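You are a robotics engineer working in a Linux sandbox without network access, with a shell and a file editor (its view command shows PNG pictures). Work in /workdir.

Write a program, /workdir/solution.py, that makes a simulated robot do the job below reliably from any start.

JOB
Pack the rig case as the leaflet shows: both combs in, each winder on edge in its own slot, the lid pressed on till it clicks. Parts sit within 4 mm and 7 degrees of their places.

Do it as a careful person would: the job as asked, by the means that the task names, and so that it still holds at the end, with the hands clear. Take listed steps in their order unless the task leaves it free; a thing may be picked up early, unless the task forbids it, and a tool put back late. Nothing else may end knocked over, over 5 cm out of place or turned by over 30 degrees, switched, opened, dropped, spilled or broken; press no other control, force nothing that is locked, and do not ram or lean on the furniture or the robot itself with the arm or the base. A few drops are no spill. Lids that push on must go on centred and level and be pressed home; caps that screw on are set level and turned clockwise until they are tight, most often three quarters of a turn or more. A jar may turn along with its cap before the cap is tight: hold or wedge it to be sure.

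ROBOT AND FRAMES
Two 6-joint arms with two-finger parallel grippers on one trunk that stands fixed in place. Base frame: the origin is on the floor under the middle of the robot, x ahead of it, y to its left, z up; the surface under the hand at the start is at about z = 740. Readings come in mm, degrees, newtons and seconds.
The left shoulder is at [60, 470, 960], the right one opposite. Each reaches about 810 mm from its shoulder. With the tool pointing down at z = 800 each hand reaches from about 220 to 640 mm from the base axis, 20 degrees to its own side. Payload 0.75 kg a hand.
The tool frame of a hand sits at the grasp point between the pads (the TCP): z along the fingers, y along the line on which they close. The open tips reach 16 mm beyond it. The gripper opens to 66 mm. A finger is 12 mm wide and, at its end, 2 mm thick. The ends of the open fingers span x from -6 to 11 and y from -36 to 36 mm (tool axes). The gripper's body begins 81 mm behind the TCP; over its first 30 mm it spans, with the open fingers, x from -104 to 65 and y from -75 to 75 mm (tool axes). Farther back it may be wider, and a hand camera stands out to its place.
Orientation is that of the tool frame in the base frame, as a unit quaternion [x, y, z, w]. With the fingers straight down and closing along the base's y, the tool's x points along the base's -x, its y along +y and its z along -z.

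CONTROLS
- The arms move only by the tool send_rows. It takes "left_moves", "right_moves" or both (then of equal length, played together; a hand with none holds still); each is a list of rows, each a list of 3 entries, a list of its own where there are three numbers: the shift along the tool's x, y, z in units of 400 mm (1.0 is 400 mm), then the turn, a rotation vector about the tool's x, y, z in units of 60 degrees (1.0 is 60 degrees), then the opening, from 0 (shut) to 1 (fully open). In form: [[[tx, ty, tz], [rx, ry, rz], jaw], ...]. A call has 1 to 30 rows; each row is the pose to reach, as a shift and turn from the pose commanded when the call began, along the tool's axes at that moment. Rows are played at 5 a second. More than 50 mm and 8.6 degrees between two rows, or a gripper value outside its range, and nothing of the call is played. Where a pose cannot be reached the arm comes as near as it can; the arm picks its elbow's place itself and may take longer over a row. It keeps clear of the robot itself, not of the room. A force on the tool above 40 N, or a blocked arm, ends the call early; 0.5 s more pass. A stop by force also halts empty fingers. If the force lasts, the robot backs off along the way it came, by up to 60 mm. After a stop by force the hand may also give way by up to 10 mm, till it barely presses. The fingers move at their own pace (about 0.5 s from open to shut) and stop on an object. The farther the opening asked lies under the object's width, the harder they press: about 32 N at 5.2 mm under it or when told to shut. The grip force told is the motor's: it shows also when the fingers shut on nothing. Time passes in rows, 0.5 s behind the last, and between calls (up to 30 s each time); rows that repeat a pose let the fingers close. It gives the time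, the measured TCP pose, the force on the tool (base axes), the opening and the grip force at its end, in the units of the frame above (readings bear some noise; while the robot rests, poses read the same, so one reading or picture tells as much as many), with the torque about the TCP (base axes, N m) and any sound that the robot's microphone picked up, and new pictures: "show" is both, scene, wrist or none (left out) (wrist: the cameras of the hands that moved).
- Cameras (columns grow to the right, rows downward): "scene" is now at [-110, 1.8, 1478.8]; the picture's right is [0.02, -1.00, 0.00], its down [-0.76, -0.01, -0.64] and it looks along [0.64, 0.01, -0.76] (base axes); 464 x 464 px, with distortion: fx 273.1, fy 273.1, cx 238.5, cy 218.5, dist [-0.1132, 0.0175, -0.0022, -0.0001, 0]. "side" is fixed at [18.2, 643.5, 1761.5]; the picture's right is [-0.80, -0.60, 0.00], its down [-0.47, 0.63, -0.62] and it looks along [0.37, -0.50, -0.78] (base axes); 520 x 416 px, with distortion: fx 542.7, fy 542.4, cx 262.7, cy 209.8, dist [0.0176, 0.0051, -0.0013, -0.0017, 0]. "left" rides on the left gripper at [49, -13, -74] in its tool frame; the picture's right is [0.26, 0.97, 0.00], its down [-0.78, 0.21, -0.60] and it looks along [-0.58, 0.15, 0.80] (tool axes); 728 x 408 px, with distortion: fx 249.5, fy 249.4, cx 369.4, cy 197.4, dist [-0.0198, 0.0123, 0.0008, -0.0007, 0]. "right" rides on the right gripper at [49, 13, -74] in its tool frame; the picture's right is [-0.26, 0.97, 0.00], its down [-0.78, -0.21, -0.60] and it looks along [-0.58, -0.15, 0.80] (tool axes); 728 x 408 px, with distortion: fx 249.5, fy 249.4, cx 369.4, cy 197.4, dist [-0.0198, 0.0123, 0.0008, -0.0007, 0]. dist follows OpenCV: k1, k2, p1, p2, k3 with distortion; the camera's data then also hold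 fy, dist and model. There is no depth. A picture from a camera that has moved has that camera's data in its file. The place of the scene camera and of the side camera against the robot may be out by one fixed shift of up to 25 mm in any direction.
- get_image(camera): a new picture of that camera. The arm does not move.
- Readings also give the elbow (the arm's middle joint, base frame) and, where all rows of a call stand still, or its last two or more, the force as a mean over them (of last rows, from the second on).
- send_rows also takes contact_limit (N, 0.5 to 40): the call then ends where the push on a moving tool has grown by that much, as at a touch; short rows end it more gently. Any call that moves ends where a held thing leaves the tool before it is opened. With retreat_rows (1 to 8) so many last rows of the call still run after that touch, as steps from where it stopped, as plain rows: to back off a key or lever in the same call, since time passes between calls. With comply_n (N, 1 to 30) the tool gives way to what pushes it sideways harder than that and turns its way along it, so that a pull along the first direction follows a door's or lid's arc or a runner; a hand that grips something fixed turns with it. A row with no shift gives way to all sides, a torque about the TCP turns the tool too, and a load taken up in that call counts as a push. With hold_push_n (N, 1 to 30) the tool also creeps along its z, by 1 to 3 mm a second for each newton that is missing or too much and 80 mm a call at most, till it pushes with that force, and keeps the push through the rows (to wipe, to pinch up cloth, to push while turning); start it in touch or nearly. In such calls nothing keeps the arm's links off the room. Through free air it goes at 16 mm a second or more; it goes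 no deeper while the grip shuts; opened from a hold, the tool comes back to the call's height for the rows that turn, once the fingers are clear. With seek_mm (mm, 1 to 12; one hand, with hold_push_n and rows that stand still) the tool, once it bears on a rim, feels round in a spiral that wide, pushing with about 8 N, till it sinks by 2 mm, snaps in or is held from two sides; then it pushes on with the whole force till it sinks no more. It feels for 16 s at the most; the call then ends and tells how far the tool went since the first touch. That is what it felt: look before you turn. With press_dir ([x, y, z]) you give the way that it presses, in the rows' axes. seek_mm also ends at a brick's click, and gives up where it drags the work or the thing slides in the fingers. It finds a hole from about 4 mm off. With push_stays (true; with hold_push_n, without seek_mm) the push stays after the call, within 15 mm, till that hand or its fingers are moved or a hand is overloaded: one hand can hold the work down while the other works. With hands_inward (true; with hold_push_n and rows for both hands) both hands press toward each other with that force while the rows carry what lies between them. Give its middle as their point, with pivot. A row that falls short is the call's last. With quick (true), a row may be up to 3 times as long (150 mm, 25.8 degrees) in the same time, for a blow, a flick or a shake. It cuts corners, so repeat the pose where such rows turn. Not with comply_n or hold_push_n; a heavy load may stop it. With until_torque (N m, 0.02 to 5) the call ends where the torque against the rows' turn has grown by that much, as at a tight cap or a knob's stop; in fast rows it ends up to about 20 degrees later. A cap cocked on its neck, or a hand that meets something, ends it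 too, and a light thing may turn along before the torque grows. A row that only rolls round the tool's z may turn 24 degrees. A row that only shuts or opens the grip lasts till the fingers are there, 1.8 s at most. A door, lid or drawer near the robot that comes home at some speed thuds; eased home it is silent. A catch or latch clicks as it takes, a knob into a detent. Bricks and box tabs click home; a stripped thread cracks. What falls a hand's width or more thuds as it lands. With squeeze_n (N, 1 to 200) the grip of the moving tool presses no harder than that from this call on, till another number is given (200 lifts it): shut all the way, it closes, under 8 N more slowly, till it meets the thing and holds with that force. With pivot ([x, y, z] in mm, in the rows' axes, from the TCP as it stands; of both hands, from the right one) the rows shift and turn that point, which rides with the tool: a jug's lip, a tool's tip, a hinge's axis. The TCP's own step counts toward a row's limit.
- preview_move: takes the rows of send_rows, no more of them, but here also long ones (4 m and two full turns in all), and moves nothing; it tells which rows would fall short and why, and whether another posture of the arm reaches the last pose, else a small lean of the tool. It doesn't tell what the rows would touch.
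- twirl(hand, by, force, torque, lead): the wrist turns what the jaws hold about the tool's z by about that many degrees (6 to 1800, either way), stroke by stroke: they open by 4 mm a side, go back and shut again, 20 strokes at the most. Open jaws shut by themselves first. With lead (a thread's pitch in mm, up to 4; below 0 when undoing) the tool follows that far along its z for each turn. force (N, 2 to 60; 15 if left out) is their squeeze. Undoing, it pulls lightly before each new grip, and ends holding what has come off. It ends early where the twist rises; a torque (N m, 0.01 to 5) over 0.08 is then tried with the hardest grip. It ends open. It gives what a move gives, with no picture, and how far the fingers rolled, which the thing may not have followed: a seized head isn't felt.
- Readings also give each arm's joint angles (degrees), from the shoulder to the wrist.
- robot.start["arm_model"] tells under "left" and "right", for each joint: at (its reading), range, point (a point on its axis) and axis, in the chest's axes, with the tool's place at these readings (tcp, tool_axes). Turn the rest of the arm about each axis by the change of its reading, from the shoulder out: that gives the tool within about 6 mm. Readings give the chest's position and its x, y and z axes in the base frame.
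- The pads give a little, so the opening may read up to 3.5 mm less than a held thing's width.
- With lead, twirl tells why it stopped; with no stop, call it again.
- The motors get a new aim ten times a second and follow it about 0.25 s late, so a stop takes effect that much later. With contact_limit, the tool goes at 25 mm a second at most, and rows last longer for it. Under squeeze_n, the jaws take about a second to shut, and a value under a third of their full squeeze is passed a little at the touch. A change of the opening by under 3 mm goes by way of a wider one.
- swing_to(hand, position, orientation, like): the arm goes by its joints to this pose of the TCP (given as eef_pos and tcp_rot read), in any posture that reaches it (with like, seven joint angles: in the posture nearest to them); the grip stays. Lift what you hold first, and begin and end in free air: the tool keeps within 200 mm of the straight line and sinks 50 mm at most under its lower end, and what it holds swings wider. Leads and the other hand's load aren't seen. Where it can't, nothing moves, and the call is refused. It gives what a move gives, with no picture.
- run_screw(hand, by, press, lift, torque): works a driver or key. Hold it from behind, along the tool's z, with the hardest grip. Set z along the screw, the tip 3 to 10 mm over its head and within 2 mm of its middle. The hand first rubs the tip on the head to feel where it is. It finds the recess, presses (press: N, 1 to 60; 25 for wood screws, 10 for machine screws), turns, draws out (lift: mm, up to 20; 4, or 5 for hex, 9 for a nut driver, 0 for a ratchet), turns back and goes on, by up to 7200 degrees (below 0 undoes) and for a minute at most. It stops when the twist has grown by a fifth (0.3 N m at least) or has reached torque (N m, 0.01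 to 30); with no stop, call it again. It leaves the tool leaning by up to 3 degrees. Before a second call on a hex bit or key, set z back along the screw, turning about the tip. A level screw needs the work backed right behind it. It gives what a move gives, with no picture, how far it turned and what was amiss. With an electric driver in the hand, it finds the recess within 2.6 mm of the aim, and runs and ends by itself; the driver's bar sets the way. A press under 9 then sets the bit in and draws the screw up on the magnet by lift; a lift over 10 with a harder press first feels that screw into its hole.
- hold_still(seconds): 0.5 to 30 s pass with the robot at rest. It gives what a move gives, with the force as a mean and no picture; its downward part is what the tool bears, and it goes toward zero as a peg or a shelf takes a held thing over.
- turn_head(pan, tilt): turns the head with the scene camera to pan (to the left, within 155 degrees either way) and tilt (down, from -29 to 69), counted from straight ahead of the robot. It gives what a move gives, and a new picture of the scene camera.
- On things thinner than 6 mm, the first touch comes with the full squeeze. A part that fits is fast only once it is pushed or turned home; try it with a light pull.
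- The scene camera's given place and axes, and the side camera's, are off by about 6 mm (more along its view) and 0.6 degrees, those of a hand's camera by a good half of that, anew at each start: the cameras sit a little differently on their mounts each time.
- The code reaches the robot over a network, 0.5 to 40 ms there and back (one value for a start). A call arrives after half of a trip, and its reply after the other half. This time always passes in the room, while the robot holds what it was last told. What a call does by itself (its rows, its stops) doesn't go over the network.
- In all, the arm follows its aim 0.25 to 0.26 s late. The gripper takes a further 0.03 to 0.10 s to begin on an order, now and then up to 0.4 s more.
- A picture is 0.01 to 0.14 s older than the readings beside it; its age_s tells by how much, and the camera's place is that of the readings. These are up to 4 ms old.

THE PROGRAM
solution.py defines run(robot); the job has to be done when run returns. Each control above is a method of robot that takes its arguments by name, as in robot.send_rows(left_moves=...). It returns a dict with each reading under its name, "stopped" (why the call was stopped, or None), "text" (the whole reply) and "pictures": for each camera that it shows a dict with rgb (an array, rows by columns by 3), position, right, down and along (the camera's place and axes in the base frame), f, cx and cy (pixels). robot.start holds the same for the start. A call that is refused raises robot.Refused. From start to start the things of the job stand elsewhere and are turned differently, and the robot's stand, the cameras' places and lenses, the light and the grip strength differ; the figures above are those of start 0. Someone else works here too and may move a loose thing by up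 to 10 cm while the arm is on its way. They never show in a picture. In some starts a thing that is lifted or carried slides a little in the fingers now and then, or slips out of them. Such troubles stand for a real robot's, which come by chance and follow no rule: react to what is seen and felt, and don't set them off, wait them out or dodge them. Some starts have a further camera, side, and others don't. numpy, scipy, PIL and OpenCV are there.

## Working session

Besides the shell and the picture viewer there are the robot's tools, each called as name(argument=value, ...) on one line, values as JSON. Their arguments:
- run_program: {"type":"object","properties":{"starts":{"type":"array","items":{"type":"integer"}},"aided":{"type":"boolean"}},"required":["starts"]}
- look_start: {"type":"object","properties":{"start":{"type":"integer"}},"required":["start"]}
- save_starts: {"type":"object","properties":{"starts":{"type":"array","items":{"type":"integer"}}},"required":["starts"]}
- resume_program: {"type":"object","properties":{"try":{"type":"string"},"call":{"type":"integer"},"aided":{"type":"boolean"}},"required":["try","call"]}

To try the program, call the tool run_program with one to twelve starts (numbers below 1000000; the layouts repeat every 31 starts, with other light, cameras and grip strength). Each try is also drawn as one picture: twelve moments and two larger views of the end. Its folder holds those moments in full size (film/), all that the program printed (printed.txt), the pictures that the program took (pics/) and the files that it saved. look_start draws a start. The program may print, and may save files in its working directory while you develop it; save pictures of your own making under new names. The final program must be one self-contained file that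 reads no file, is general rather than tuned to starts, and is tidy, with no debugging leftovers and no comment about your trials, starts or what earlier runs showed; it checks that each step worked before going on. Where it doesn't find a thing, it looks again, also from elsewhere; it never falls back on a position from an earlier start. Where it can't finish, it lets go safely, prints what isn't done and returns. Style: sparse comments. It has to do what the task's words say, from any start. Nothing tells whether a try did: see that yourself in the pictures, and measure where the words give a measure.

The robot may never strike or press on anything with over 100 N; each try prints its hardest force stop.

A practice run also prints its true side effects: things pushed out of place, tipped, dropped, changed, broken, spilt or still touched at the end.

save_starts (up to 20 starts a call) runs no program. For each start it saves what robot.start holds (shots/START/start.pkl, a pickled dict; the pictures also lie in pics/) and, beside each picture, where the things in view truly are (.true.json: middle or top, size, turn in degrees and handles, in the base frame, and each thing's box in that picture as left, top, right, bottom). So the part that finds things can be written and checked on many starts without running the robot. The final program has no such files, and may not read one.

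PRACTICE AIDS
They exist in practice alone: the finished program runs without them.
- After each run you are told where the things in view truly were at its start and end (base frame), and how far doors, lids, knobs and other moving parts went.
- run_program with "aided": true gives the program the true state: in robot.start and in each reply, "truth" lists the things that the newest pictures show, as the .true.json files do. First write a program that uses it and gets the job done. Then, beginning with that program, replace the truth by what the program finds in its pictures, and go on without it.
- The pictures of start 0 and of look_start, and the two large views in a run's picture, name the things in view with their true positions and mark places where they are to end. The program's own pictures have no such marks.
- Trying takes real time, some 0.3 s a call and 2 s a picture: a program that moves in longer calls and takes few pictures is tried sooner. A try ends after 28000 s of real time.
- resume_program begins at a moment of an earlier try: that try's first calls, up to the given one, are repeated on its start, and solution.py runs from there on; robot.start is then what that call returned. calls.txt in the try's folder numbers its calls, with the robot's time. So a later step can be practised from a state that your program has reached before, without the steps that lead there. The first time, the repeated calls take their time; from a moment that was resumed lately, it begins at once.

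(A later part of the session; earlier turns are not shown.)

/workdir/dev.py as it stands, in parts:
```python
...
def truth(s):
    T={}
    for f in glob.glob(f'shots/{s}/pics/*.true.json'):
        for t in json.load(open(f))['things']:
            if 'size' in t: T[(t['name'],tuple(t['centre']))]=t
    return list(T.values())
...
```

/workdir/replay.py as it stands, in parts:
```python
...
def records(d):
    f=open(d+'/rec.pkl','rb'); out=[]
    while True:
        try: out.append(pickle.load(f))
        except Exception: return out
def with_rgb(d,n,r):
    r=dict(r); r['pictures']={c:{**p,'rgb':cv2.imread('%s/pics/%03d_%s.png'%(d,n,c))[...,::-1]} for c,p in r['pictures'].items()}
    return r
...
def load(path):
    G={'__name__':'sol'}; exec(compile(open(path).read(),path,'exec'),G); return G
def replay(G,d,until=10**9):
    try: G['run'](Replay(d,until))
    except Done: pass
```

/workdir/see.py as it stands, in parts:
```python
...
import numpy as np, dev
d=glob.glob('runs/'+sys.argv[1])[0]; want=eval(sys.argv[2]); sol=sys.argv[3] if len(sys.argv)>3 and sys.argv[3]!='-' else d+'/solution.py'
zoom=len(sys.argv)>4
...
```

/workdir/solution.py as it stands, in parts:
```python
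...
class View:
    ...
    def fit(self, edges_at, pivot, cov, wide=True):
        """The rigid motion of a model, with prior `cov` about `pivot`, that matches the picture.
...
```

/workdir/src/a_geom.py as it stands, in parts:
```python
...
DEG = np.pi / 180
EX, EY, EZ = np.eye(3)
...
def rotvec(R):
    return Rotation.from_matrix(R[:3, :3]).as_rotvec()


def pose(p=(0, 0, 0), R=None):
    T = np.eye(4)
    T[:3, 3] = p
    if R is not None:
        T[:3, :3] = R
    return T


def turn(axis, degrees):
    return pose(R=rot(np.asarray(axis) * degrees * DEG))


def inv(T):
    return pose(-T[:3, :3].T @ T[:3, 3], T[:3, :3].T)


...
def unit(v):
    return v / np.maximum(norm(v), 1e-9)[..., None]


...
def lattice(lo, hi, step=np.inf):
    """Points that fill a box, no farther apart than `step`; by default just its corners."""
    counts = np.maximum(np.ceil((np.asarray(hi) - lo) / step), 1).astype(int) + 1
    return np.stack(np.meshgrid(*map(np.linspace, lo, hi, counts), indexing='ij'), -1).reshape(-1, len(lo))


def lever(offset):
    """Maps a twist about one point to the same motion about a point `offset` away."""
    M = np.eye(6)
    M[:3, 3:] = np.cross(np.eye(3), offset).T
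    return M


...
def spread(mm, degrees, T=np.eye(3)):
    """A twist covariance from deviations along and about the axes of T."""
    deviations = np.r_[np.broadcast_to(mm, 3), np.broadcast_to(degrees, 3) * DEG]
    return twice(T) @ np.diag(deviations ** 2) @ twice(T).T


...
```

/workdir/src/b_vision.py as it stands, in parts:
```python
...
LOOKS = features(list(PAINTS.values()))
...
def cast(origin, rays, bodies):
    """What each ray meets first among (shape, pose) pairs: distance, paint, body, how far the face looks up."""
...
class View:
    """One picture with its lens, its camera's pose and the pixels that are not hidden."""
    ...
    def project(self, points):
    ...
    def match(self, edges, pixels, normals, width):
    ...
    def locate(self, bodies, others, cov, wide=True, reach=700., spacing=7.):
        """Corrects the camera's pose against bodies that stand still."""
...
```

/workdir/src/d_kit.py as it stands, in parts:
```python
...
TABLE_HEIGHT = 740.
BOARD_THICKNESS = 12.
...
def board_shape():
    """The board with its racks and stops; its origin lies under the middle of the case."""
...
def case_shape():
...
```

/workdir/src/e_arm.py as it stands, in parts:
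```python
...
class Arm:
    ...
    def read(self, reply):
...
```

View /workdir/runs/009_start22/film.png

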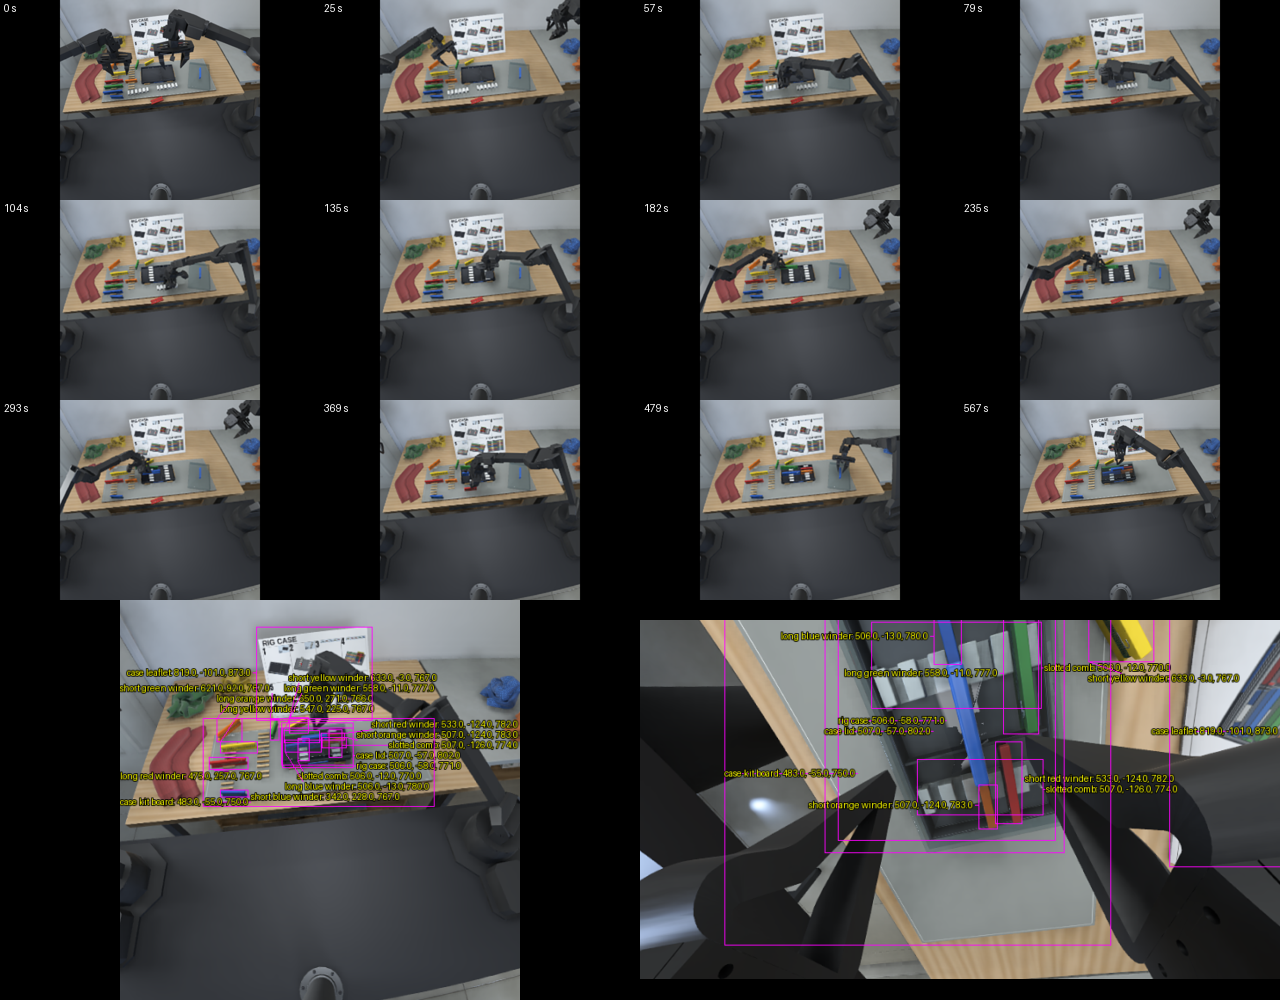

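View /workdir/v/a.png

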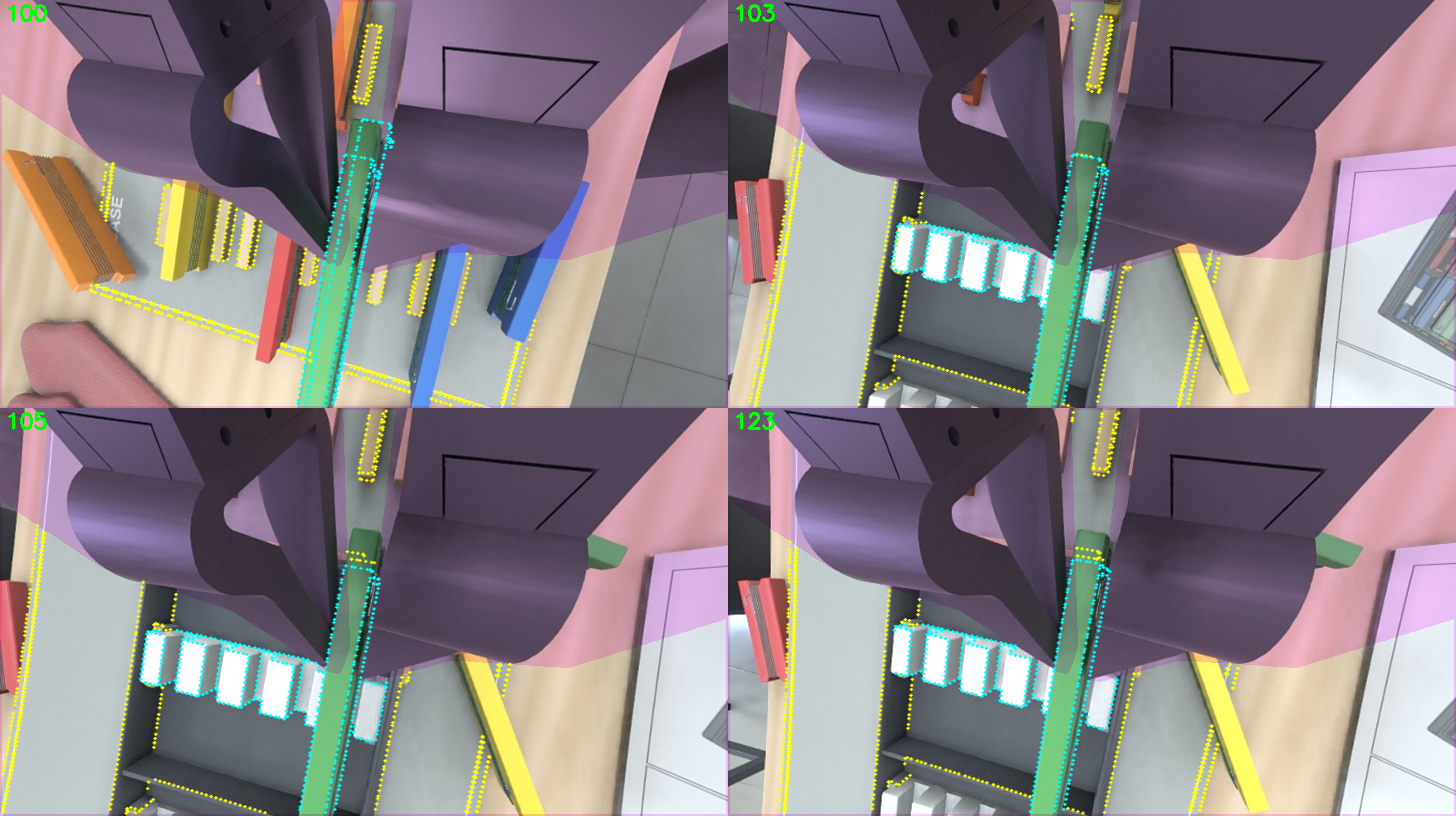

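```bash
cd /workdir && awk -F'[][ ]' '$2>=88 && $2<=130' runs/009_start22/log.txt | cut -c1-170 | head -50; grep -n lid runs/009_start{7,30}/log.txt | cut -d: -f3- | cut -c1-170
```

```text
[91 150s] look left n 599 share 0.95 corr [-2.3 -2.7 0.3 0. 0.2 -0.3] w 66.0
[91 150s] follow long green winder True 120 0.94 moved [0.1 0.3 -0. -0.1 0. -0. ] est-true [0.1 0.3 -0. ] yaw -0.0 tilt 0.1/0
[95 155s] look left n 429 share 0.97 corr [-0.4 -0.4 -0.4 0. -0. 0. ] w 24.7
[95 155s] follow long green winder True 152 0.99 moved [-0. 0.1 0.2 0.3 0. 0.2] est-true [0.1 0.3 0.2] yaw 0.2 tilt 0.1/0
[97 157s]  grasp 0 off [-1. -0.2 -0.9 -0.1 -0.1 0. ]
[100 160s] look left n 430 share 0.93 corr [0.1 0.2 -0.2 0. -0. -0. ] w 8.9
[100 160s] follow long green winder False 20 0.09 moved [0.6 0.5 1.9 1.5 0.5 -1.1] est-true [-3.3 0.2 0.2] yaw 0.1 tilt 0.4/1
[100 160s] follow long green winder True 149 0.77 moved [2.4 12. 2.3 1.9 -0.2 0.8] est-true [-0.9 12.2 2.5] yaw 0.9 tilt 2.0/1
[103 168s] look left n 353 share 0.93 corr [0.6 0.1 0.6 0. -0.1 -0.1] w 8.9
[103 168s] follow comb True 232 0.95 moved [-0.2 -1.7 0.2 -0. 0. -0. ] est-true [-0.6 -1.8 0.5] yaw -0.1 tilt 0.3/0
[103 168s] follow long green winder True 105 0.62 moved [0.1 0.5 -1.7 1.2 -0.2 0.2] est-true [-0. -13.5 2.2] yaw 1.0 tilt 2.9/5
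[104 170s]  aligned 15 off [0.3 0.1 31. 0.2 0. 0. ]
[105 170s] look left n 336 share 0.9 corr [0. -0. -0.1 0. -0. -0. ] w 8.9
[105 170s] follow comb True 272 0.91 moved [-0. 0. 0.1 -0. 0. -0.1] est-true [-0.6 -1.8 0.6] yaw -0.2 tilt 0.3/0
[105 170s] follow long green winder True 124 0.71 moved [-0.3 -0.6 -1.4 0.8 -0.1 -0.3] est-true [-0.8 -14.5 1.3] yaw 0.6 tilt 2.6/4
[105 170s]  p 0.0 f 3.4 0 off [0. -0.4 29. 1. -0.1 -0.2]
[106 171s]  p 0.0 f 2.6 0 off [-1.1 0.2 24.7 1.1 0.1 -0.2]
[107 172s]  p 2.0 f 3.3 0 off [-0. 0. 23.2 1. -0.1 0.1]
[108 173s]  p 1.8 f 3.7 0 off [-0.5 -0. 19.8 0.9 -0. 0.1]
[109 174s]  p 0.0 f 3.8 0 off [-1.5 0.3 16. 1.1 0.2 -0. ]
[110 175s]  p 0.9 f 3.0 0 off [1. -0.5 15.7 1. 0.2 -0.2]
[111 176s]  p 1.4 f 3.3 0 off [1.5 -0.3 15.2 0.9 0.3 0. ]
[112 177s]  p 2.5 f 3.2 0 off [1.5 -0.4 15.2 0.9 0.3 0. ]
[113 178s]  p 3.3 f 3.7 0 off [1.6 -0.4 15.2 0.9 0.4 0.1]
[115 183s] look left n 187 share 0.83 corr [0.1 0.1 -0.1 0. -0. -0. ] w 8.9
[115 183s] follow comb True 322 0.94 moved [-0.2 0. 0. -0. 0. 0. ] est-true [-0.8 -1.8 0.6] yaw -0.1 tilt 0.3/0
[115 183s] follow long green winder True 137 0.72 moved [-0.1 0.2 -1.1 0.4 -0.4 -0.2] est-true [-0. -14.1 1. ] yaw 0.8 tilt 2.6/4
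[115 183s]  p 2.8 f 3.8 1 off [1.1 -1.2 13.7 1.1 -0.1 -0. ]
[116 184s]  p 5.3 f 4.7 1 off [1.1 -1.6 13.1 0.9 -0.3 0. ]
[118 189s] look left n 167 share 0.84 corr [-0. 0.1 -0.1 0. 0. -0. ] w 8.9
[118 189s] follow comb True 339 0.94 moved [-0. -0.1 0. -0. -0. -0.1] est-true [-0.8 -1.8 0.6] yaw -0.3 tilt 0.3/0
[118 189s] follow long green winder True 127 0.64 moved [0.1 0.4 -1.5 1.7 -0.3 0.1] est-true [-0.4 -13.6 -0.1] yaw 0.8 tilt 3.9/6
[118 189s]  p 3.8 f 5.0 2 off [0.7 -2.5 10.6 2.6 -0.5 0.1]
[120 195s] look left n 138 share 0.81 corr [-0.1 0. -0.1 0. 0. -0. ] w 8.9
[120 195s] follow comb True 340 0.94 moved [0.4 -0. -0.1 -0. 0. -0.1] est-true [-0.4 -1.9 0.6] yaw -0.4 tilt 0.3/0
[120 195s] follow long green winder True 115 0.63 moved [-0. 2.5 -0.9 1.6 -0.1 0. ] est-true [-0.1 -11.5 -0.7] yaw 0.8 tilt 5.2/8
[120 195s]  p 2.3 f 4.2 3 off [0.6 -1.3 8.1 4.1 -0.7 0.2]
[121 196s]  p 6.8 f 4.7 3 off [-0.1 -1.2 8. 3.6 -1.4 0.1]
[122 197s] move left err [-1.5 0.9 -7.2 0.4 0.6 -0.1] dq*10 [0. 7. -1.9 1.6 2.4 -1. ] q [-31. 62. 46. -45. 55. -106.]
[123 198s] look left n 328 share 0.9 corr [0.3 0.2 -0.2 0. 0. -0. ] w 8.9
[123 198s] follow comb True 222 0.92 moved [-1.3 0.1 0.1 -0. 0. 0.2] est-true [-0.7 -1.8 0.7] yaw -0.2 tilt 0.3/0
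[123 198s] follow long green winder True 105 0.58 moved [-0.1 0.2 -0.6 0.8 -0. -0.2] est-true [-0.3 -11.6 0.1] yaw 0.5 tilt 2.2/6
[124 199s]  aligned 15 off [0.4 1. 30.8 0. -0.1 0. ]
[125 200s] look left n 338 share 0.92 corr [0. 0.2 -0.3 0. 0. -0. ] w 8.9
[125 200s] follow comb True 227 0.9 moved [0.1 -0. 0.1 -0. 0. 0. ] est-true [-0.6 -1.8 0.7] yaw -0.2 tilt 0.2/0
[125 200s] follow long green winder True 109 0.6 moved [-0.1 0.1 -0.5 0.8 0. -0.1] est-true [0.1 -11.7 0.1] yaw 0.7 tilt 2.4/5
[125 200s]  p 0.0 f -3.8 0 off [0. 1.3 29.7 0.8 -0.1 -0.1]
[126 201s]  p 2.8 f -1.9 0 off [-0.1 0.1 29. 0.7 -0.4 -0.1]
[127 202s]  p 1.3 f -2.4 0 off [-1.7 -0.1 24.5 0.6 -0.5 -0. ]
[128 203s]  p 1.9 f -2.0 0 off [-2.1 -0.4 21.8 0.3 -0.7 -0. ]
[194 288s] PLAN lid at [-15. -294. 25.] right home cost 2.09 face 0 pad [0. 0. 18.] pitch 40.0 skew [5. -0. -0.] goal [-0. -0.1 43.6] lean 0.01
[197 297s] follow lid True 92 0.95 moved [0. -0.6 0.8 0.4 -1.4 0.2] est-true [0. -0.6 0.8] yaw 0.2 tilt 1.5/0
[201 302s] follow lid True 78 0.58 moved [-0.1 0.3 -0.7 1.1 0.5 0.1] est-true [-0. -0.3 0.1] yaw 0.3 tilt 1.8/0
[206 308s] follow lid True 110 0.62 moved [1. 0.2 2. 0. -2. -0.2] est-true [-0.4 -1.4 -0.8] yaw -0.2 tilt 5.3/1
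[209 319s] follow lid True 100 0.75 moved [-0.1 -0.3 -0.4 -0.3 -0.2 0.1] est-true [0.3 -1. -1. ] yaw -0.5 tilt 0.5/4
[212 323s] follow lid True 101 0.8 moved [-0.1 -0.2 -0.3 -0.4 -0. 0. ] est-true [0.4 -1.7 -1.7] yaw -0.7 tilt 0.8/4
[218 332s] follow lid True 96 0.78 moved [-0.1 0.3 0.6 -0. 0.2 0. ] est-true [-0.6 -1. -0.8] yaw 0.2 tilt 0.8/1
[220 337s] follow lid True 101 0.78 moved [0. -0. -0.1 0. -0.1 -0.2] est-true [0.2 -1.9 -0.8] yaw 0.1 tilt 1.5/1
[222 343s] follow lid True 105 0.78 moved [-0. -0.1 -0. -0.1 -0. -0.1] est-true [-0.1 -1.1 -0.4] yaw -0.1 tilt 1.2/1
[224 345s] follow lid True 86 0.74 moved [0. 0. -0. 0.3 0.1 -0.1] est-true [-0.4 -2. -0.9] yaw -0.1 tilt 0.3/1
[226 347s] follow lid True 92 0.76 moved [-0. 0. -0.1 0.1 -0. -0. ] est-true [-0.3 -1.5 -1.1] yaw -0.2 tilt 0.2/1
[236 358s] follow lid True 77 0.84 moved [-0.7 -1.5 -1.5 -0.2 -1.5 0.2] est-true [0.1 -1.1 -0.4] yaw 0.1 tilt 1.3/0
[254 374s] PLAN lid at [-66. -325. 25.] right home cost 2.78 face 0 pad [12. 0. 18.] pitch 48.0 skew [0. 0. 0.] goal [-0.2 -0.2 43. ] lean 0.16
[256 378s] follow lid True 129 0.75 moved [-1.2 0.4 -1.3 4.1 -0.9 -0.5] est-true [-1.2 0.4 -1.3] yaw -0.6 tilt 4.2/0
[260 383s] follow lid True 119 0.68 moved [0.2 -0.8 -1.2 -1.3 -0.4 -0.2] est-true [-1. -0.3 -2.5] yaw -0.7 tilt 3.0/0
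[264 387s] follow lid False 69 0.43 moved [-0.4 -1. 0.5 -1.9 0.2 0.2] est-true [-1.5 -0.2 -1.2] yaw -0.1 tilt 4.2/0
[264 387s] follow lid True 89 0.53 moved [-0.4 -1. -0.1 -2.4 -0.7 -0.4] est-true [-1.9 -1.2 -1.3] yaw -0.4 tilt 1.8/0
[266 391s] follow lid True 124 0.72 moved [0.2 -0.5 -0.5 -1.1 -0.7 0.8] est-true [-0.8 -1.4 -2. ] yaw 0.1 tilt 1.5/2
[269 394s] follow lid True 115 0.75 moved [0.1 0.7 0. 1.5 -0.1 -0.2] est-true [-1. -1.2 -1.6] yaw -0.2 tilt 1.1/1
[275 404s] follow lid True 105 0.72 moved [-0. 0. 0.7 0.3 0.1 -0.1] est-true [-0.6 -1.3 -1.8] yaw -0.3 tilt 1.4/1
[280 409s] follow lid True 104 0.85 moved [-0.4 -0.4 -1.1 -0.2 -0.7 -0. ] est-true [-1. -1.1 -1.3] yaw -0.4 tilt 1.4/0
```

```bash
cd /workdir && export OMP_NUM_THREADS=1 && cat > /tmp/m.py <<'E'
import sys; sys.path.insert(0,'/workdir')
from replay import *
import numpy as np
np.set_printoptions(precision=2,suppress=True,linewidth=170)
for d in sorted(glob.glob('runs/00[89]*')):
    G=load(d+'/solution.py'); f=G['Arm'].find_mount; fit=G['View'].fit; L=[]
    def ff(s,*a,**k):
        r=fit(s,*a,**k); L.append(r); return r
    G['View'].fit=ff
    def g(arm,view):
        f(arm,view); print(d[5:],G['Rec'].n,arm.name,arm.mount[:3,3],'share %.2f'%L[-1].share,'w',arm.width,'tr %.3f'%np.trace(arm.mount_cov))
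    G['Arm'].find_mount=g
    replay(G,d,130)
E
python3 /tmp/m.py | grep -v 008
```

```text
009_start22 0 left [ 42.97 -11.92 -65.99] share 0.72 w 66.0 tr 0.422
009_start22 1 right [ 50.41  16.58 -76.48] share 0.97 w 66.0 tr 0.301
009_start22 5 right [ 50.41  16.49 -76.58] share 0.99 w 66.0 tr 0.232
009_start22 7 right [ 50.46  16.48 -76.58] share 0.97 w 66.0 tr 0.192
009_start22 9 right [ 50.44  16.43 -76.59] share 1.00 w 66.0 tr 0.155
009_start22 11 right [ 50.44  16.39 -76.59] share 0.85 w 66.0 tr 0.142
009_start22 14 left [ 42.99 -11.95 -65.97] share 0.66 w 66.0 tr 0.327
009_start22 16 left [ 42.99 -11.95 -65.97] share 0.51 w 66.0 tr 0.327
009_start22 18 left [ 42.99 -11.95 -65.97] share 0.51 w 66.0 tr 0.327
009_start22 20 left [ 43.   -11.96 -65.93] share 0.55 w 66.0 tr 0.302
009_start22 22 left [ 43.   -11.96 -65.93] share 0.48 w 66.0 tr 0.302
009_start22 25 right [ 50.44  16.42 -76.59] share 0.84 w 66.0 tr 0.137
009_start22 29 right [ 50.5   16.41 -76.65] share 1.00 w 46.1 tr 0.130
009_start22 55 right [ 50.45  16.4  -76.66] share 0.66 w 66.0 tr 0.132
009_start22 58 right [ 50.43  16.38 -76.68] share 0.70 w 66.0 tr 0.126
009_start22 62 right [ 50.48  16.4  -76.72] share 0.87 w 46.1 tr 0.126
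009_start22 87 right [ 50.48  16.4  -76.72] share 0.49 w 66.0 tr 0.126
009_start22 91 left [ 43.   -11.96 -65.93] share 0.39 w 66.0 tr 0.302
009_start22 95 left [ 43.   -11.96 -65.93] share 0.27 w 24.7 tr 0.302
009_start30 0 left [ 46.6  -10.87 -71.56] share 0.71 w 66.0 tr 0.480
009_start30 1 right [ 50.76  11.37 -69.61] share 0.96 w 66.0 tr 0.278
009_start30 5 right [ 50.72  11.28 -69.63] share 0.88 w 66.0 tr 0.188
009_start30 7 right [ 50.71  11.26 -69.65] share 0.82 w 66.0 tr 0.162
009_start30 9 right [ 50.7   11.24 -69.65] share 1.00 w 66.0 tr 0.132
009_start30 11 right [ 50.71  11.22 -69.67] share 0.83 w 66.0 tr 0.126
009_start30 14 left [ 46.6  -10.92 -71.62] share 0.72 w 66.0 tr 0.390
009_start30 16 left [ 46.63 -10.96 -71.58] share 0.73 w 66.0 tr 0.329
009_start30 18 left [ 46.66 -10.98 -71.51] share 0.71 w 66.0 tr 0.313
009_start30 20 left [ 46.66 -10.98 -71.51] share 0.53 w 66.0 tr 0.313
009_start30 22 left [ 46.68 -10.98 -71.52] share 0.66 w 66.0 tr 0.277
009_start30 24 left [ 46.68 -10.98 -71.52] share 0.51 w 66.0 tr 0.277
009_start30 28 left [ 46.6  -11.54 -71.54] share 0.69 w 45.9 tr 0.264
009_start30 59 left [ 46.6  -11.54 -71.54] share 0.29 w 66.0 tr 0.264
009_start30 63 right [ 50.7   11.24 -69.66] share 0.84 w 66.0 tr 0.116
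009_start30 67 right [ 50.64  11.23 -69.58] share 0.93 w 45.9 tr 0.111
009_start30 88 right [ 50.67  11.22 -69.63] share 0.68 w 66.0 tr 0.114
009_start30 91 left [ 46.6  -11.54 -71.54] share 0.46 w 66.0 tr 0.264
009_start30 95 left [ 46.6  -11.54 -71.54] share 0.17 w 24.8 tr 0.264
009_start30 117 left [ 46.6  -11.54 -71.54] share 0.48 w 66.0 tr 0.264
009_start30 119 left [ 46.66 -11.35 -71.57] share 0.57 w 66.0 tr 0.275
009_start30 123 left [ 46.66 -11.35 -71.57] share 0.11 w 24.5 tr 0.275
009_start7 0 left [ 53.86 -14.8  -75.61] share 0.96 w 66.1 tr 0.307
009_start7 1 right [ 49.92  13.44 -75.71] share 0.97 w 66.1 tr 0.290
009_start7 5 right [ 49.94  13.37 -75.75] share 0.93 w 66.1 tr 0.205
009_start7 7 right [ 49.95  13.35 -75.77] share 0.97 w 66.1 tr 0.167
009_start7 9 right [ 49.95  13.34 -75.78] share 1.00 w 66.1 tr 0.138
009_start7 11 right [ 49.97  13.32 -75.79] share 0.98 w 66.1 tr 0.126
009_start7 14 left [ 53.85 -14.81 -75.64] share 0.87 w 66.1 tr 0.238
009_start7 16 left [ 53.87 -14.8  -75.63] share 0.94 w 66.1 tr 0.191
009_start7 18 left [ 53.87 -14.77 -75.63] share 0.97 w 66.1 tr 0.163
009_start7 20 left [ 53.88 -14.75 -75.63] share 1.00 w 66.1 tr 0.143
009_start7 22 left [ 53.87 -14.74 -75.63] share 0.98 w 66.1 tr 0.130
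009_start7 24 left [ 53.88 -14.75 -75.62] share 0.88 w 66.1 tr 0.123
009_start7 28 left [ 53.81 -14.72 -75.57] share 0.73 w 45.9 tr 0.129
009_start7 51 left [ 53.81 -14.72 -75.57] share 0.51 w 65.8 tr 0.129
009_start7 55 right [ 49.96  13.33 -75.78] share 0.98 w 66.1 tr 0.114
009_start7 59 right [ 49.99  13.34 -75.78] share 0.86 w 43.1 tr 0.118
009_start7 86 right [ 49.96  13.32 -75.8 ] share 0.76 w 66.1 tr 0.112
009_start7 89 left [ 53.71 -14.7  -75.46] share 0.68 w 65.8 tr 0.128
009_start7 93 left [ 53.75 -14.71 -75.42] share 0.87 w 24.9 tr 0.139
009_start7 113 left [ 53.72 -14.69 -75.42] share 0.92 w 65.8 tr 0.118
009_start7 115 left [ 53.69 -14.69 -75.38] share 0.85 w 65.8 tr 0.107
009_start7 119 left [ 53.68 -14.7  -75.34] share 0.93 w 24.9 tr 0.120
```

```bash
cd /workdir && export OMP_NUM_THREADS=1
cat > /tmp/s.py <<'E'
import sys,glob,cv2,numpy as np
d=glob.glob('/workdir/runs/'+sys.argv[1])[0]
fs=sorted(glob.glob(d+'/pics/*.png'))
fs=[f for f in fs if not f.split('/')[-1].startswith('000')][:10]
print([f.split('/')[-1] for f in fs])
ims=[cv2.resize(cv2.imread(f),(546,306),interpolation=cv2.INTER_AREA) for f in fs[1:]]
cv2.imwrite('/workdir/v/a.png',np.vstack([np.hstack(ims[i:i+3]) for i in (0,3,6)]))
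S=[cv2.resize(cv2.imread(sorted(glob.glob(d+'/pics/*scene.png'))[1])[:270],None,fx=1.5,fy=1.5,interpolation=cv2.INTER_CUBIC) for d in sorted(glob.glob('/workdir/runs/00[89]*'))[:4]]
cv2.imwrite('/workdir/v/b.png',np.vstack([np.hstack(S[:2]),np.hstack(S[2:])]))
E
python3 /tmp/s.py 009_start22
```

```text
['003_scene.png', '005_right.png', '008_right.png', '010_right.png', '013_right.png', '017_left.png', '019_left.png', '022_left.png', '024_left.png', '027_left.png']
```

View /workdir/v/a.png

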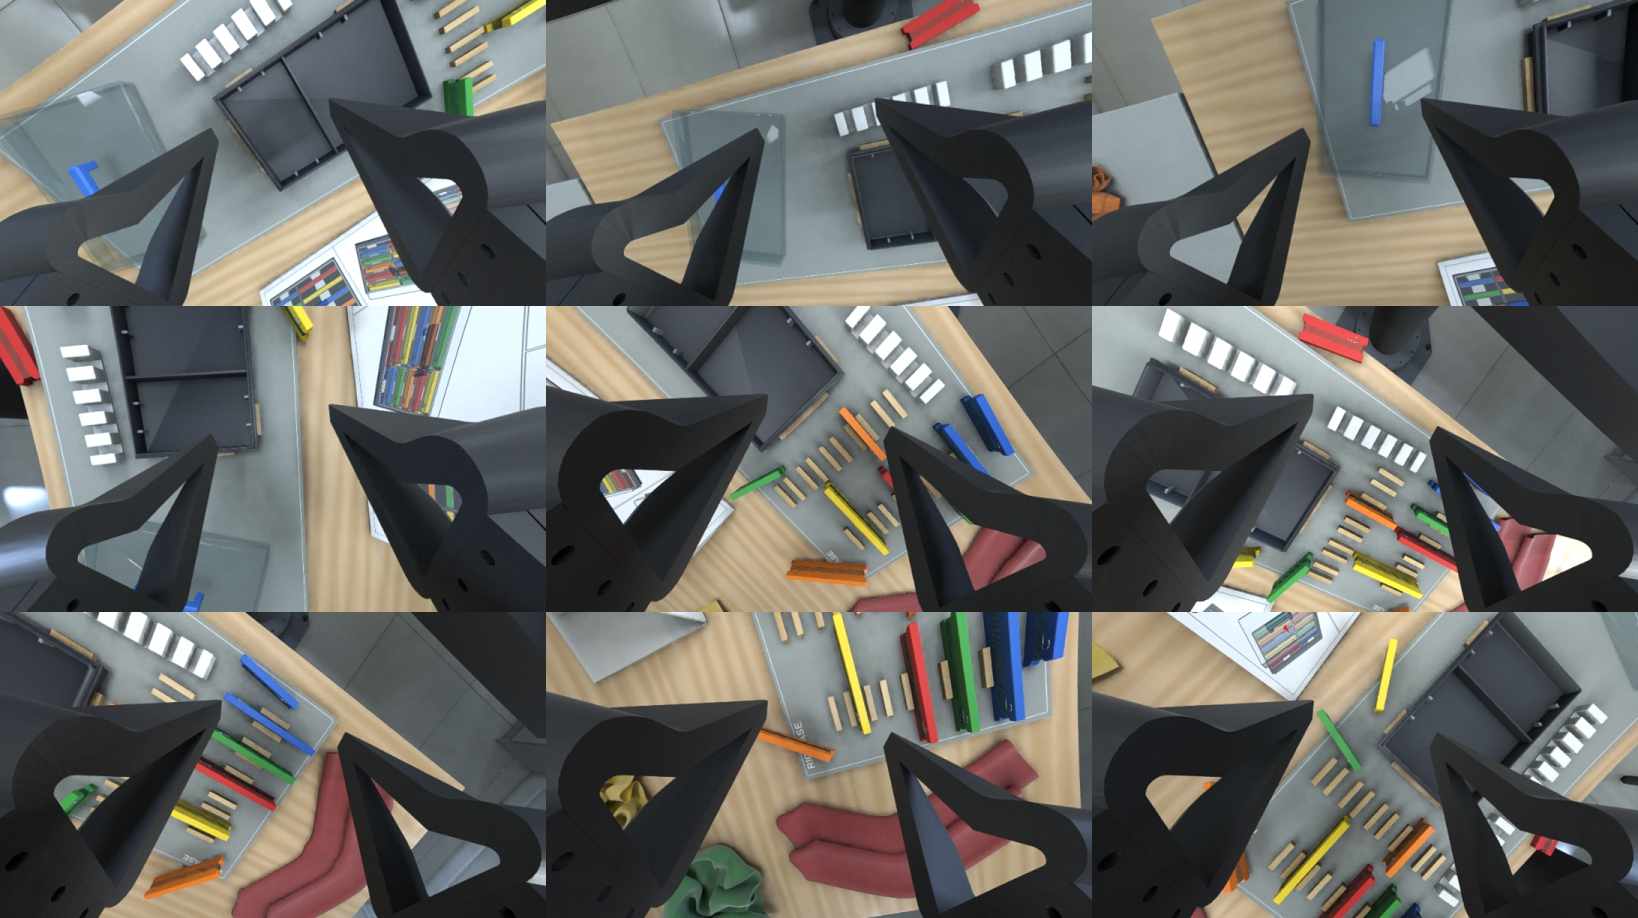

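View /workdir/v/b.png

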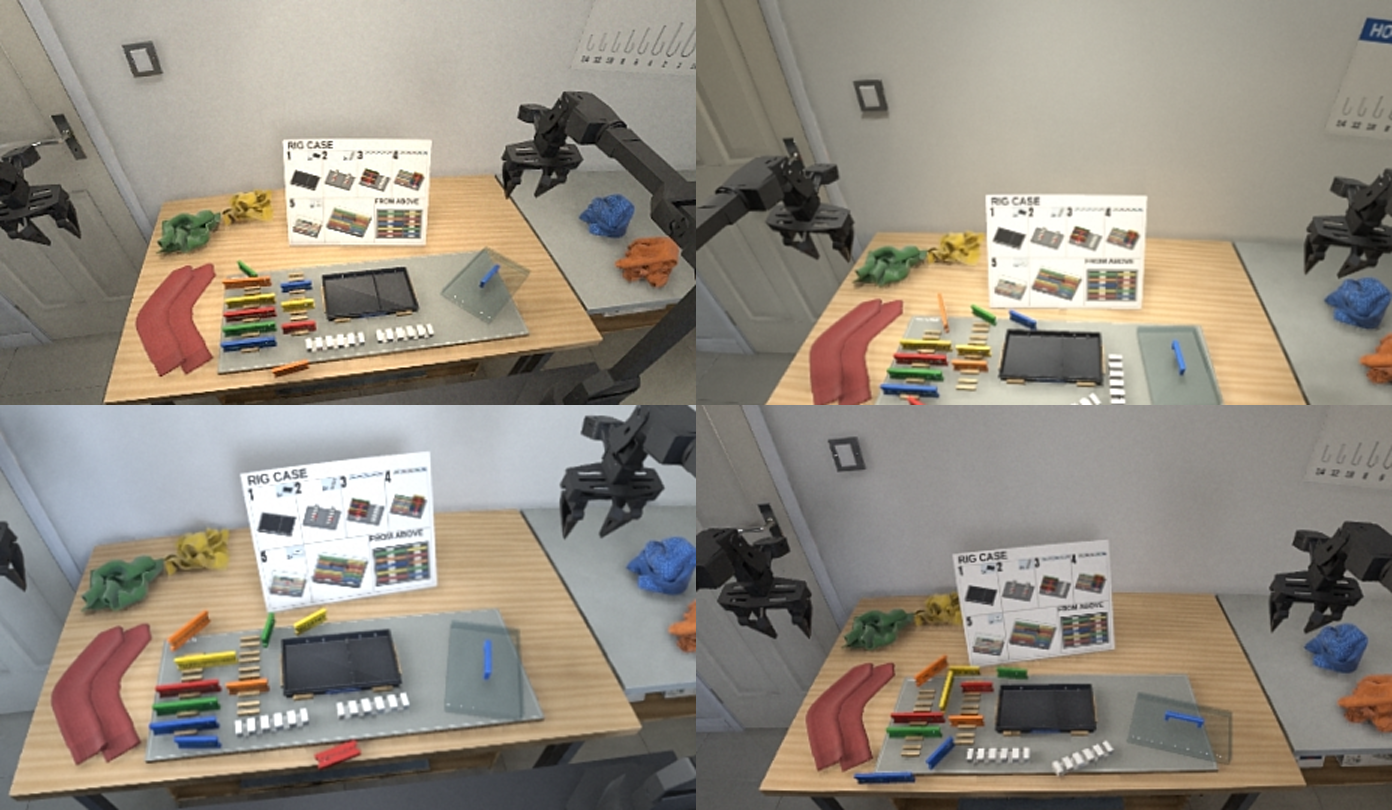

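```bash
cd /workdir && export OMP_NUM_THREADS=1 && cat > src/g_find.py <<'E'


# ---------------------------------------------------------------- finding things

def sight_board(view, bodies):
    """Matches a plan of the board to a picture laid flat; gives the board's pose and the match."""
    level, step, size = TABLE_HEIGHT + BOARD_THICKNESS, 6, 261
    origin = np.array([500., 0, level])
    ground = np.c_[(lattice((0, 0), (size - 1, size - 1), 1) - size // 2) * step, np.zeros(size * size)]
    flat = cv2.remap(view.features, view.project(ground + origin).reshape(size, size, 2).astype(np.float32), None,
                     cv2.INTER_LINEAR, borderMode=cv2.BORDER_REPLICATE)
    corner, eye = np.array([-210., -414, 0]), 5000 * EZ
    points = np.c_[lattice(corner[:2], (162, 414), step), np.zeros(63 * 139)]
    plan = LOOKS[cast(eye, unit(points - eye), bodies)[1]].reshape(63, 139, 3)
    gain, best = np.float32([1, 1.5, 1.5]), (-1, None)
    for yaw in range(-60, 61, 2):
        turned = cv2.warpAffine(flat.clip([3.5, -.1, -.1], [6, .3, .6]).astype(np.float32),
                                cv2.getRotationMatrix2D((size // 2, size // 2), -yaw, 1), (size, size),
                                borderMode=cv2.BORDER_REPLICATE)
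        _, match, _, (column, row) = cv2.minMaxLoc(cv2.matchTemplate(turned * gain, plan * gain, cv2.TM_CCOEFF_NORMED))
        if match > best[0]:
            best = match, pose(origin) @ turn(EZ, yaw) @ pose(ground[row * size + column] - corner)
    return best
E
cat > tb.py <<'E'
import sys,pickle,glob,time
from replay import *
import numpy as np, dev
G={}; exec(''.join(open(f).read() for f in sorted(glob.glob('src/[a-g]*.py'))),G); globals().update(G)
B=[(board_shape(),np.eye(4)),(case_shape(),np.eye(4))]
data=[]
for d in sorted(glob.glob('runs/00[89]*')):
    L=records(d); r=[r for n,k,r in L if n=='get_image'][0]; p=with_rgb(d,3,r)['pictures']['scene']
    data.append((d[5:],p,[t for t in r['truth'] if t['name']=='rig case'][0]['centre']))
for s in range(34):
    data.append((s,pickle.load(open(f'shots/{s}/start.pkl','rb'))['pictures']['scene'],[t for t in dev.truth(s) if t['name']=='rig case'][0]['centre']))
for s,p,c in data:
    t=time.time(); v=View(p); m,T=sight_board(v,B); cam=v.pose; v.pose=inv(T)@cam
    L=lever(v.pose[:3,3]); f=v.locate(B,[],L@spread([8,8,12],[1,1,1.5])@L.T,reach=2000.,spacing=3.)
    T2=cam@inv(f.pose); c=np.array(c)-[0,0,12]
    print(s,'%.2f'%m,np.round(T[:3,3]-c),round(rotvec(T)[2]/DEG),'|',f.matched,'%.2f'%f.share,np.round(T2[:3,3]-c),np.round(rotvec(T2)/DEG,1),'%.1fs'%(time.time()-t))
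E
python3 tb.py
```

```text
Traceback (most recent call last):
  File "/workdir/tb.py", line 9, in <module>
    data.append((d[5:],p,[t for t in r['truth'] if t['name']=='rig case'][0]['centre']))
                         ~~~~~~~~~~~~~~~~~~~~~~~~~~~~~~~~~~~~~~~~~~~~~~~~^^^
IndexError: list index out of range
```

```bash
cd /workdir && export OMP_NUM_THREADS=1 && python3 - <<'E'
from replay import *
for d in sorted(glob.glob('runs/00[89]*')):
    L=records(d); r=[r for n,k,r in L if n=='get_image'][0]
    print(d,list(r)[:30] if d.endswith('19') else '',[t['name'] for t in r.get('truth',[])][:20])
E
```

```text
runs/008_start19 ['stopped', 'text', 'taken', 'truth', 'pictures'] ['slotted comb', 'long red winder', 'long yellow winder', 'long blue winder', 'long orange winder', 'long green winder', 'slotted comb', 'short blue winder', 'short green winder', 'short orange winder', 'short red winder', 'short yellow winder', 'case lid', 'red boot sock', 'red boot sock', 'rig case']
runs/008_start7  ['slotted comb', 'long red winder', 'long yellow winder', 'long blue winder', 'long orange winder', 'long green winder', 'slotted comb', 'short blue winder', 'short green winder', 'short orange winder', 'short red winder', 'short yellow winder', 'case lid', 'red boot sock', 'red boot sock']
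runs/009_start22  ['slotted comb', 'long red winder', 'long yellow winder', 'long blue winder', 'long orange winder', 'long green winder', 'slotted comb', 'short blue winder', 'short green winder', 'short orange winder', 'short red winder', 'short yellow winder', 'case lid', 'red boot sock', 'red boot sock']
runs/009_start30  ['slotted comb', 'long red winder', 'long yellow winder', 'long blue winder', 'long orange winder', 'long green winder', 'slotted comb', 'short blue winder', 'short green winder', 'short orange winder', 'short red winder', 'short yellow winder', 'case lid', 'red boot sock', 'red boot sock']
runs/009_start7  ['slotted comb', 'long red winder', 'long yellow winder', 'long blue winder', 'long orange winder', 'long green winder', 'slotted comb', 'short blue winder', 'short green winder', 'short orange winder', 'short red winder', 'short yellow winder', 'case lid', 'red boot sock', 'red boot sock']
```

```bash
cd /workdir && export OMP_NUM_THREADS=1 && sed -i "s/\[t for t in r\['truth'\] if/[t for t in dev.truth(int(d.split('start')[1])%31) if/" tb.py && python3 tb.py
```

```text
008_start19 0.48 [23. 17.  0.] 0 | 815 0.76 [20. 20.  0.] [ 0.1 -0.7  0.1] 0.6s
008_start7 0.49 [23. -9.  0.] 0 | 868 0.76 [19. -8. -1.] [ 0.3 -0.  -0.1] 0.6s
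009_start22 0.56 [ 6. 13.  0.] 2 | 985 0.77 [ 8. 13. -3.] [-0.4 -0.1  0.6] 0.6s
009_start30 0.52 [ 3. 17.  0.] 0 | 780 0.72 [ 5. 18. -7.] [0.  0.1 0.2] 0.6s
009_start7 0.49 [23. -9.  0.] 0 | 867 0.76 [19. -9. -1.] [ 0.3 -0.  -0.2] 0.6s
0 0.49 [3. 5. 0.] 0 | 780 0.70 [ 3.  3. -1.] [-0.3 -0.  -0. ] 0.6s
1 0.42 [ 26. -24.   0.] -2 | 776 0.69 [ 12. -20.   9.] [-0.2 -0.8 -0.1] 0.6s
2 0.44 [-13.  11.   0.] 0 | 910 0.71 [-9. 15. -5.] [ 0.2 -0.1 -0.2] 0.6s
3 0.47 [1. 9. 0.] -2 | 949 0.74 [ 4. 10. -1.] [ 0.3 -0.3 -0.6] 0.6s
4 0.34 [21. -7.  0.] 0 | 802 0.66 [24. -5. -2.] [-0.2 -0.2  0.1] 0.6s
5 0.44 [-13.  -1.   0.] 0 | 850 0.70 [-13.  -0.  -3.] [0.  0.2 0.5] 0.6s
6 0.40 [7. 2. 0.] -2 | 730 0.70 [13.  5. -3.] [ 1.1 -0.6 -0.2] 0.6s
7 0.38 [17. -9.  0.] 0 | 847 0.74 [19. -9. -1.] [ 0.3 -0.1 -0.2] 0.6s
8 0.44 [  6. -15.   0.] -2 | 896 0.73 [  2. -12.   4.] [-0.1  0.1 -0.3] 0.6s
9 0.39 [ 32. -22.   0.] 2 | 833 0.67 [ 20. -18.   9.] [-0.5 -0.4  0.4] 0.6s
10 0.36 [-9.  5.  0.] 0 | 689 0.67 [-2.  6. -7.] [0.2 0.1 0.2] 0.6s
11 0.38 [  7. -17.   0.] 0 | 1007 0.79 [  7. -16.   0.] [-0.   0.3 -0.3] 0.6s
12 0.40 [-17.  15.   0.] 0 | 820 0.70 [-16.  18.   0.] [ 0.6  0.4 -0.3] 0.6s
13 0.39 [ 4. -3.  0.] 2 | 898 0.72 [ 2.  0. 14.] [ 0.2 -0.8  0.5] 0.6s
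14 0.43 [ 2. 27.  0.] 2 | 762 0.69 [ 7. 29.  6.] [ 0.8 -0.2  0.1] 0.6s
15 0.43 [-13.  15.   0.] 0 | 876 0.71 [-10.  18.  -3.] [0.6 0.1 0.3] 0.6s
16 0.42 [-8. -3.  0.] -2 | 876 0.73 [-2. -2. -1.] [-0.  -0.2  0.1] 0.6s
17 0.46 [-7. -5.  0.] 0 | 876 0.74 [-10.  -6.  -3.] [-0.4 -0.2  0.6] 0.6s
18 0.43 [13.  8.  0.] -2 | 861 0.72 [10. 10.  3.] [ 0.5 -0.3 -0.3] 0.6s
19 0.43 [23. 17.  0.] 0 | 798 0.74 [20. 20.  0.] [ 0.  -0.7  0.1] 0.5s
20 0.51 [9. 0. 0.] -2 | 836 0.72 [6. 2. 5.] [ 0.3 -0.5 -0.2] 0.6s
21 0.43 [ -1. -13.   0.] 2 | 842 0.68 [ 4. -9.  7.] [-0.1  0.2  0.1] 0.6s
22 0.46 [ 6. 13.  0.] 2 | 935 0.73 [ 8. 14. -3.] [-0.4 -0.1  0.5] 0.6s
23 0.40 [-7. -1.  0.] 0 | 938 0.74 [-3. -2. -9.] [ 0.2  0.1 -0.3] 0.6s
24 0.38 [-2. 19.  0.] -2 | 894 0.73 [ 1. 18. -6.] [ 0.4  0.1 -0.1] 0.6s
25 0.28 [-10. -15.   0.] -2 | 647 0.53 [ -8. -12.  -7.] [ 0.1  0.  -0.5] 0.5s
26 0.43 [23.  5.  0.] 0 | 785 0.63 [24.  8. -2.] [ 0.1 -0.6 -0.5] 0.6s
27 0.46 [ 9. -1.  0.] 0 | 778 0.63 [12. -2. -2.] [ 0.2  0.1 -0.1] 0.6s
28 0.40 [-1. -1.  0.] 0 | 828 0.68 [ 0. -3.  1.] [ 0.4 -0.2  0.3] 0.6s
29 0.41 [ 4. 21.  0.] -2 | 715 0.64 [11. 23. -4.] [ 0.7 -0.4  0.2] 0.5s
30 0.28 [-3. 17.  0.] 0 | 631 0.59 [ 5. 18. -7.] [-0.   0.1  0.2] 0.5s
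31 0.44 [3. 3. 0.] -2 | 633 0.65 [-6.  6. 15.] [ 0.1 -0.6 -0.6] 0.5s
32 0.41 [-7. 13.  0.] 0 | 882 0.72 [-4. 13. -5.] [ 0.  -0.1  0.2] 0.6s
33 0.43 [-25. -20.   0.] 2 | 808 0.63 [-16. -15.   5.] [ 0.5 -0.  -0.2] 0.6s
```

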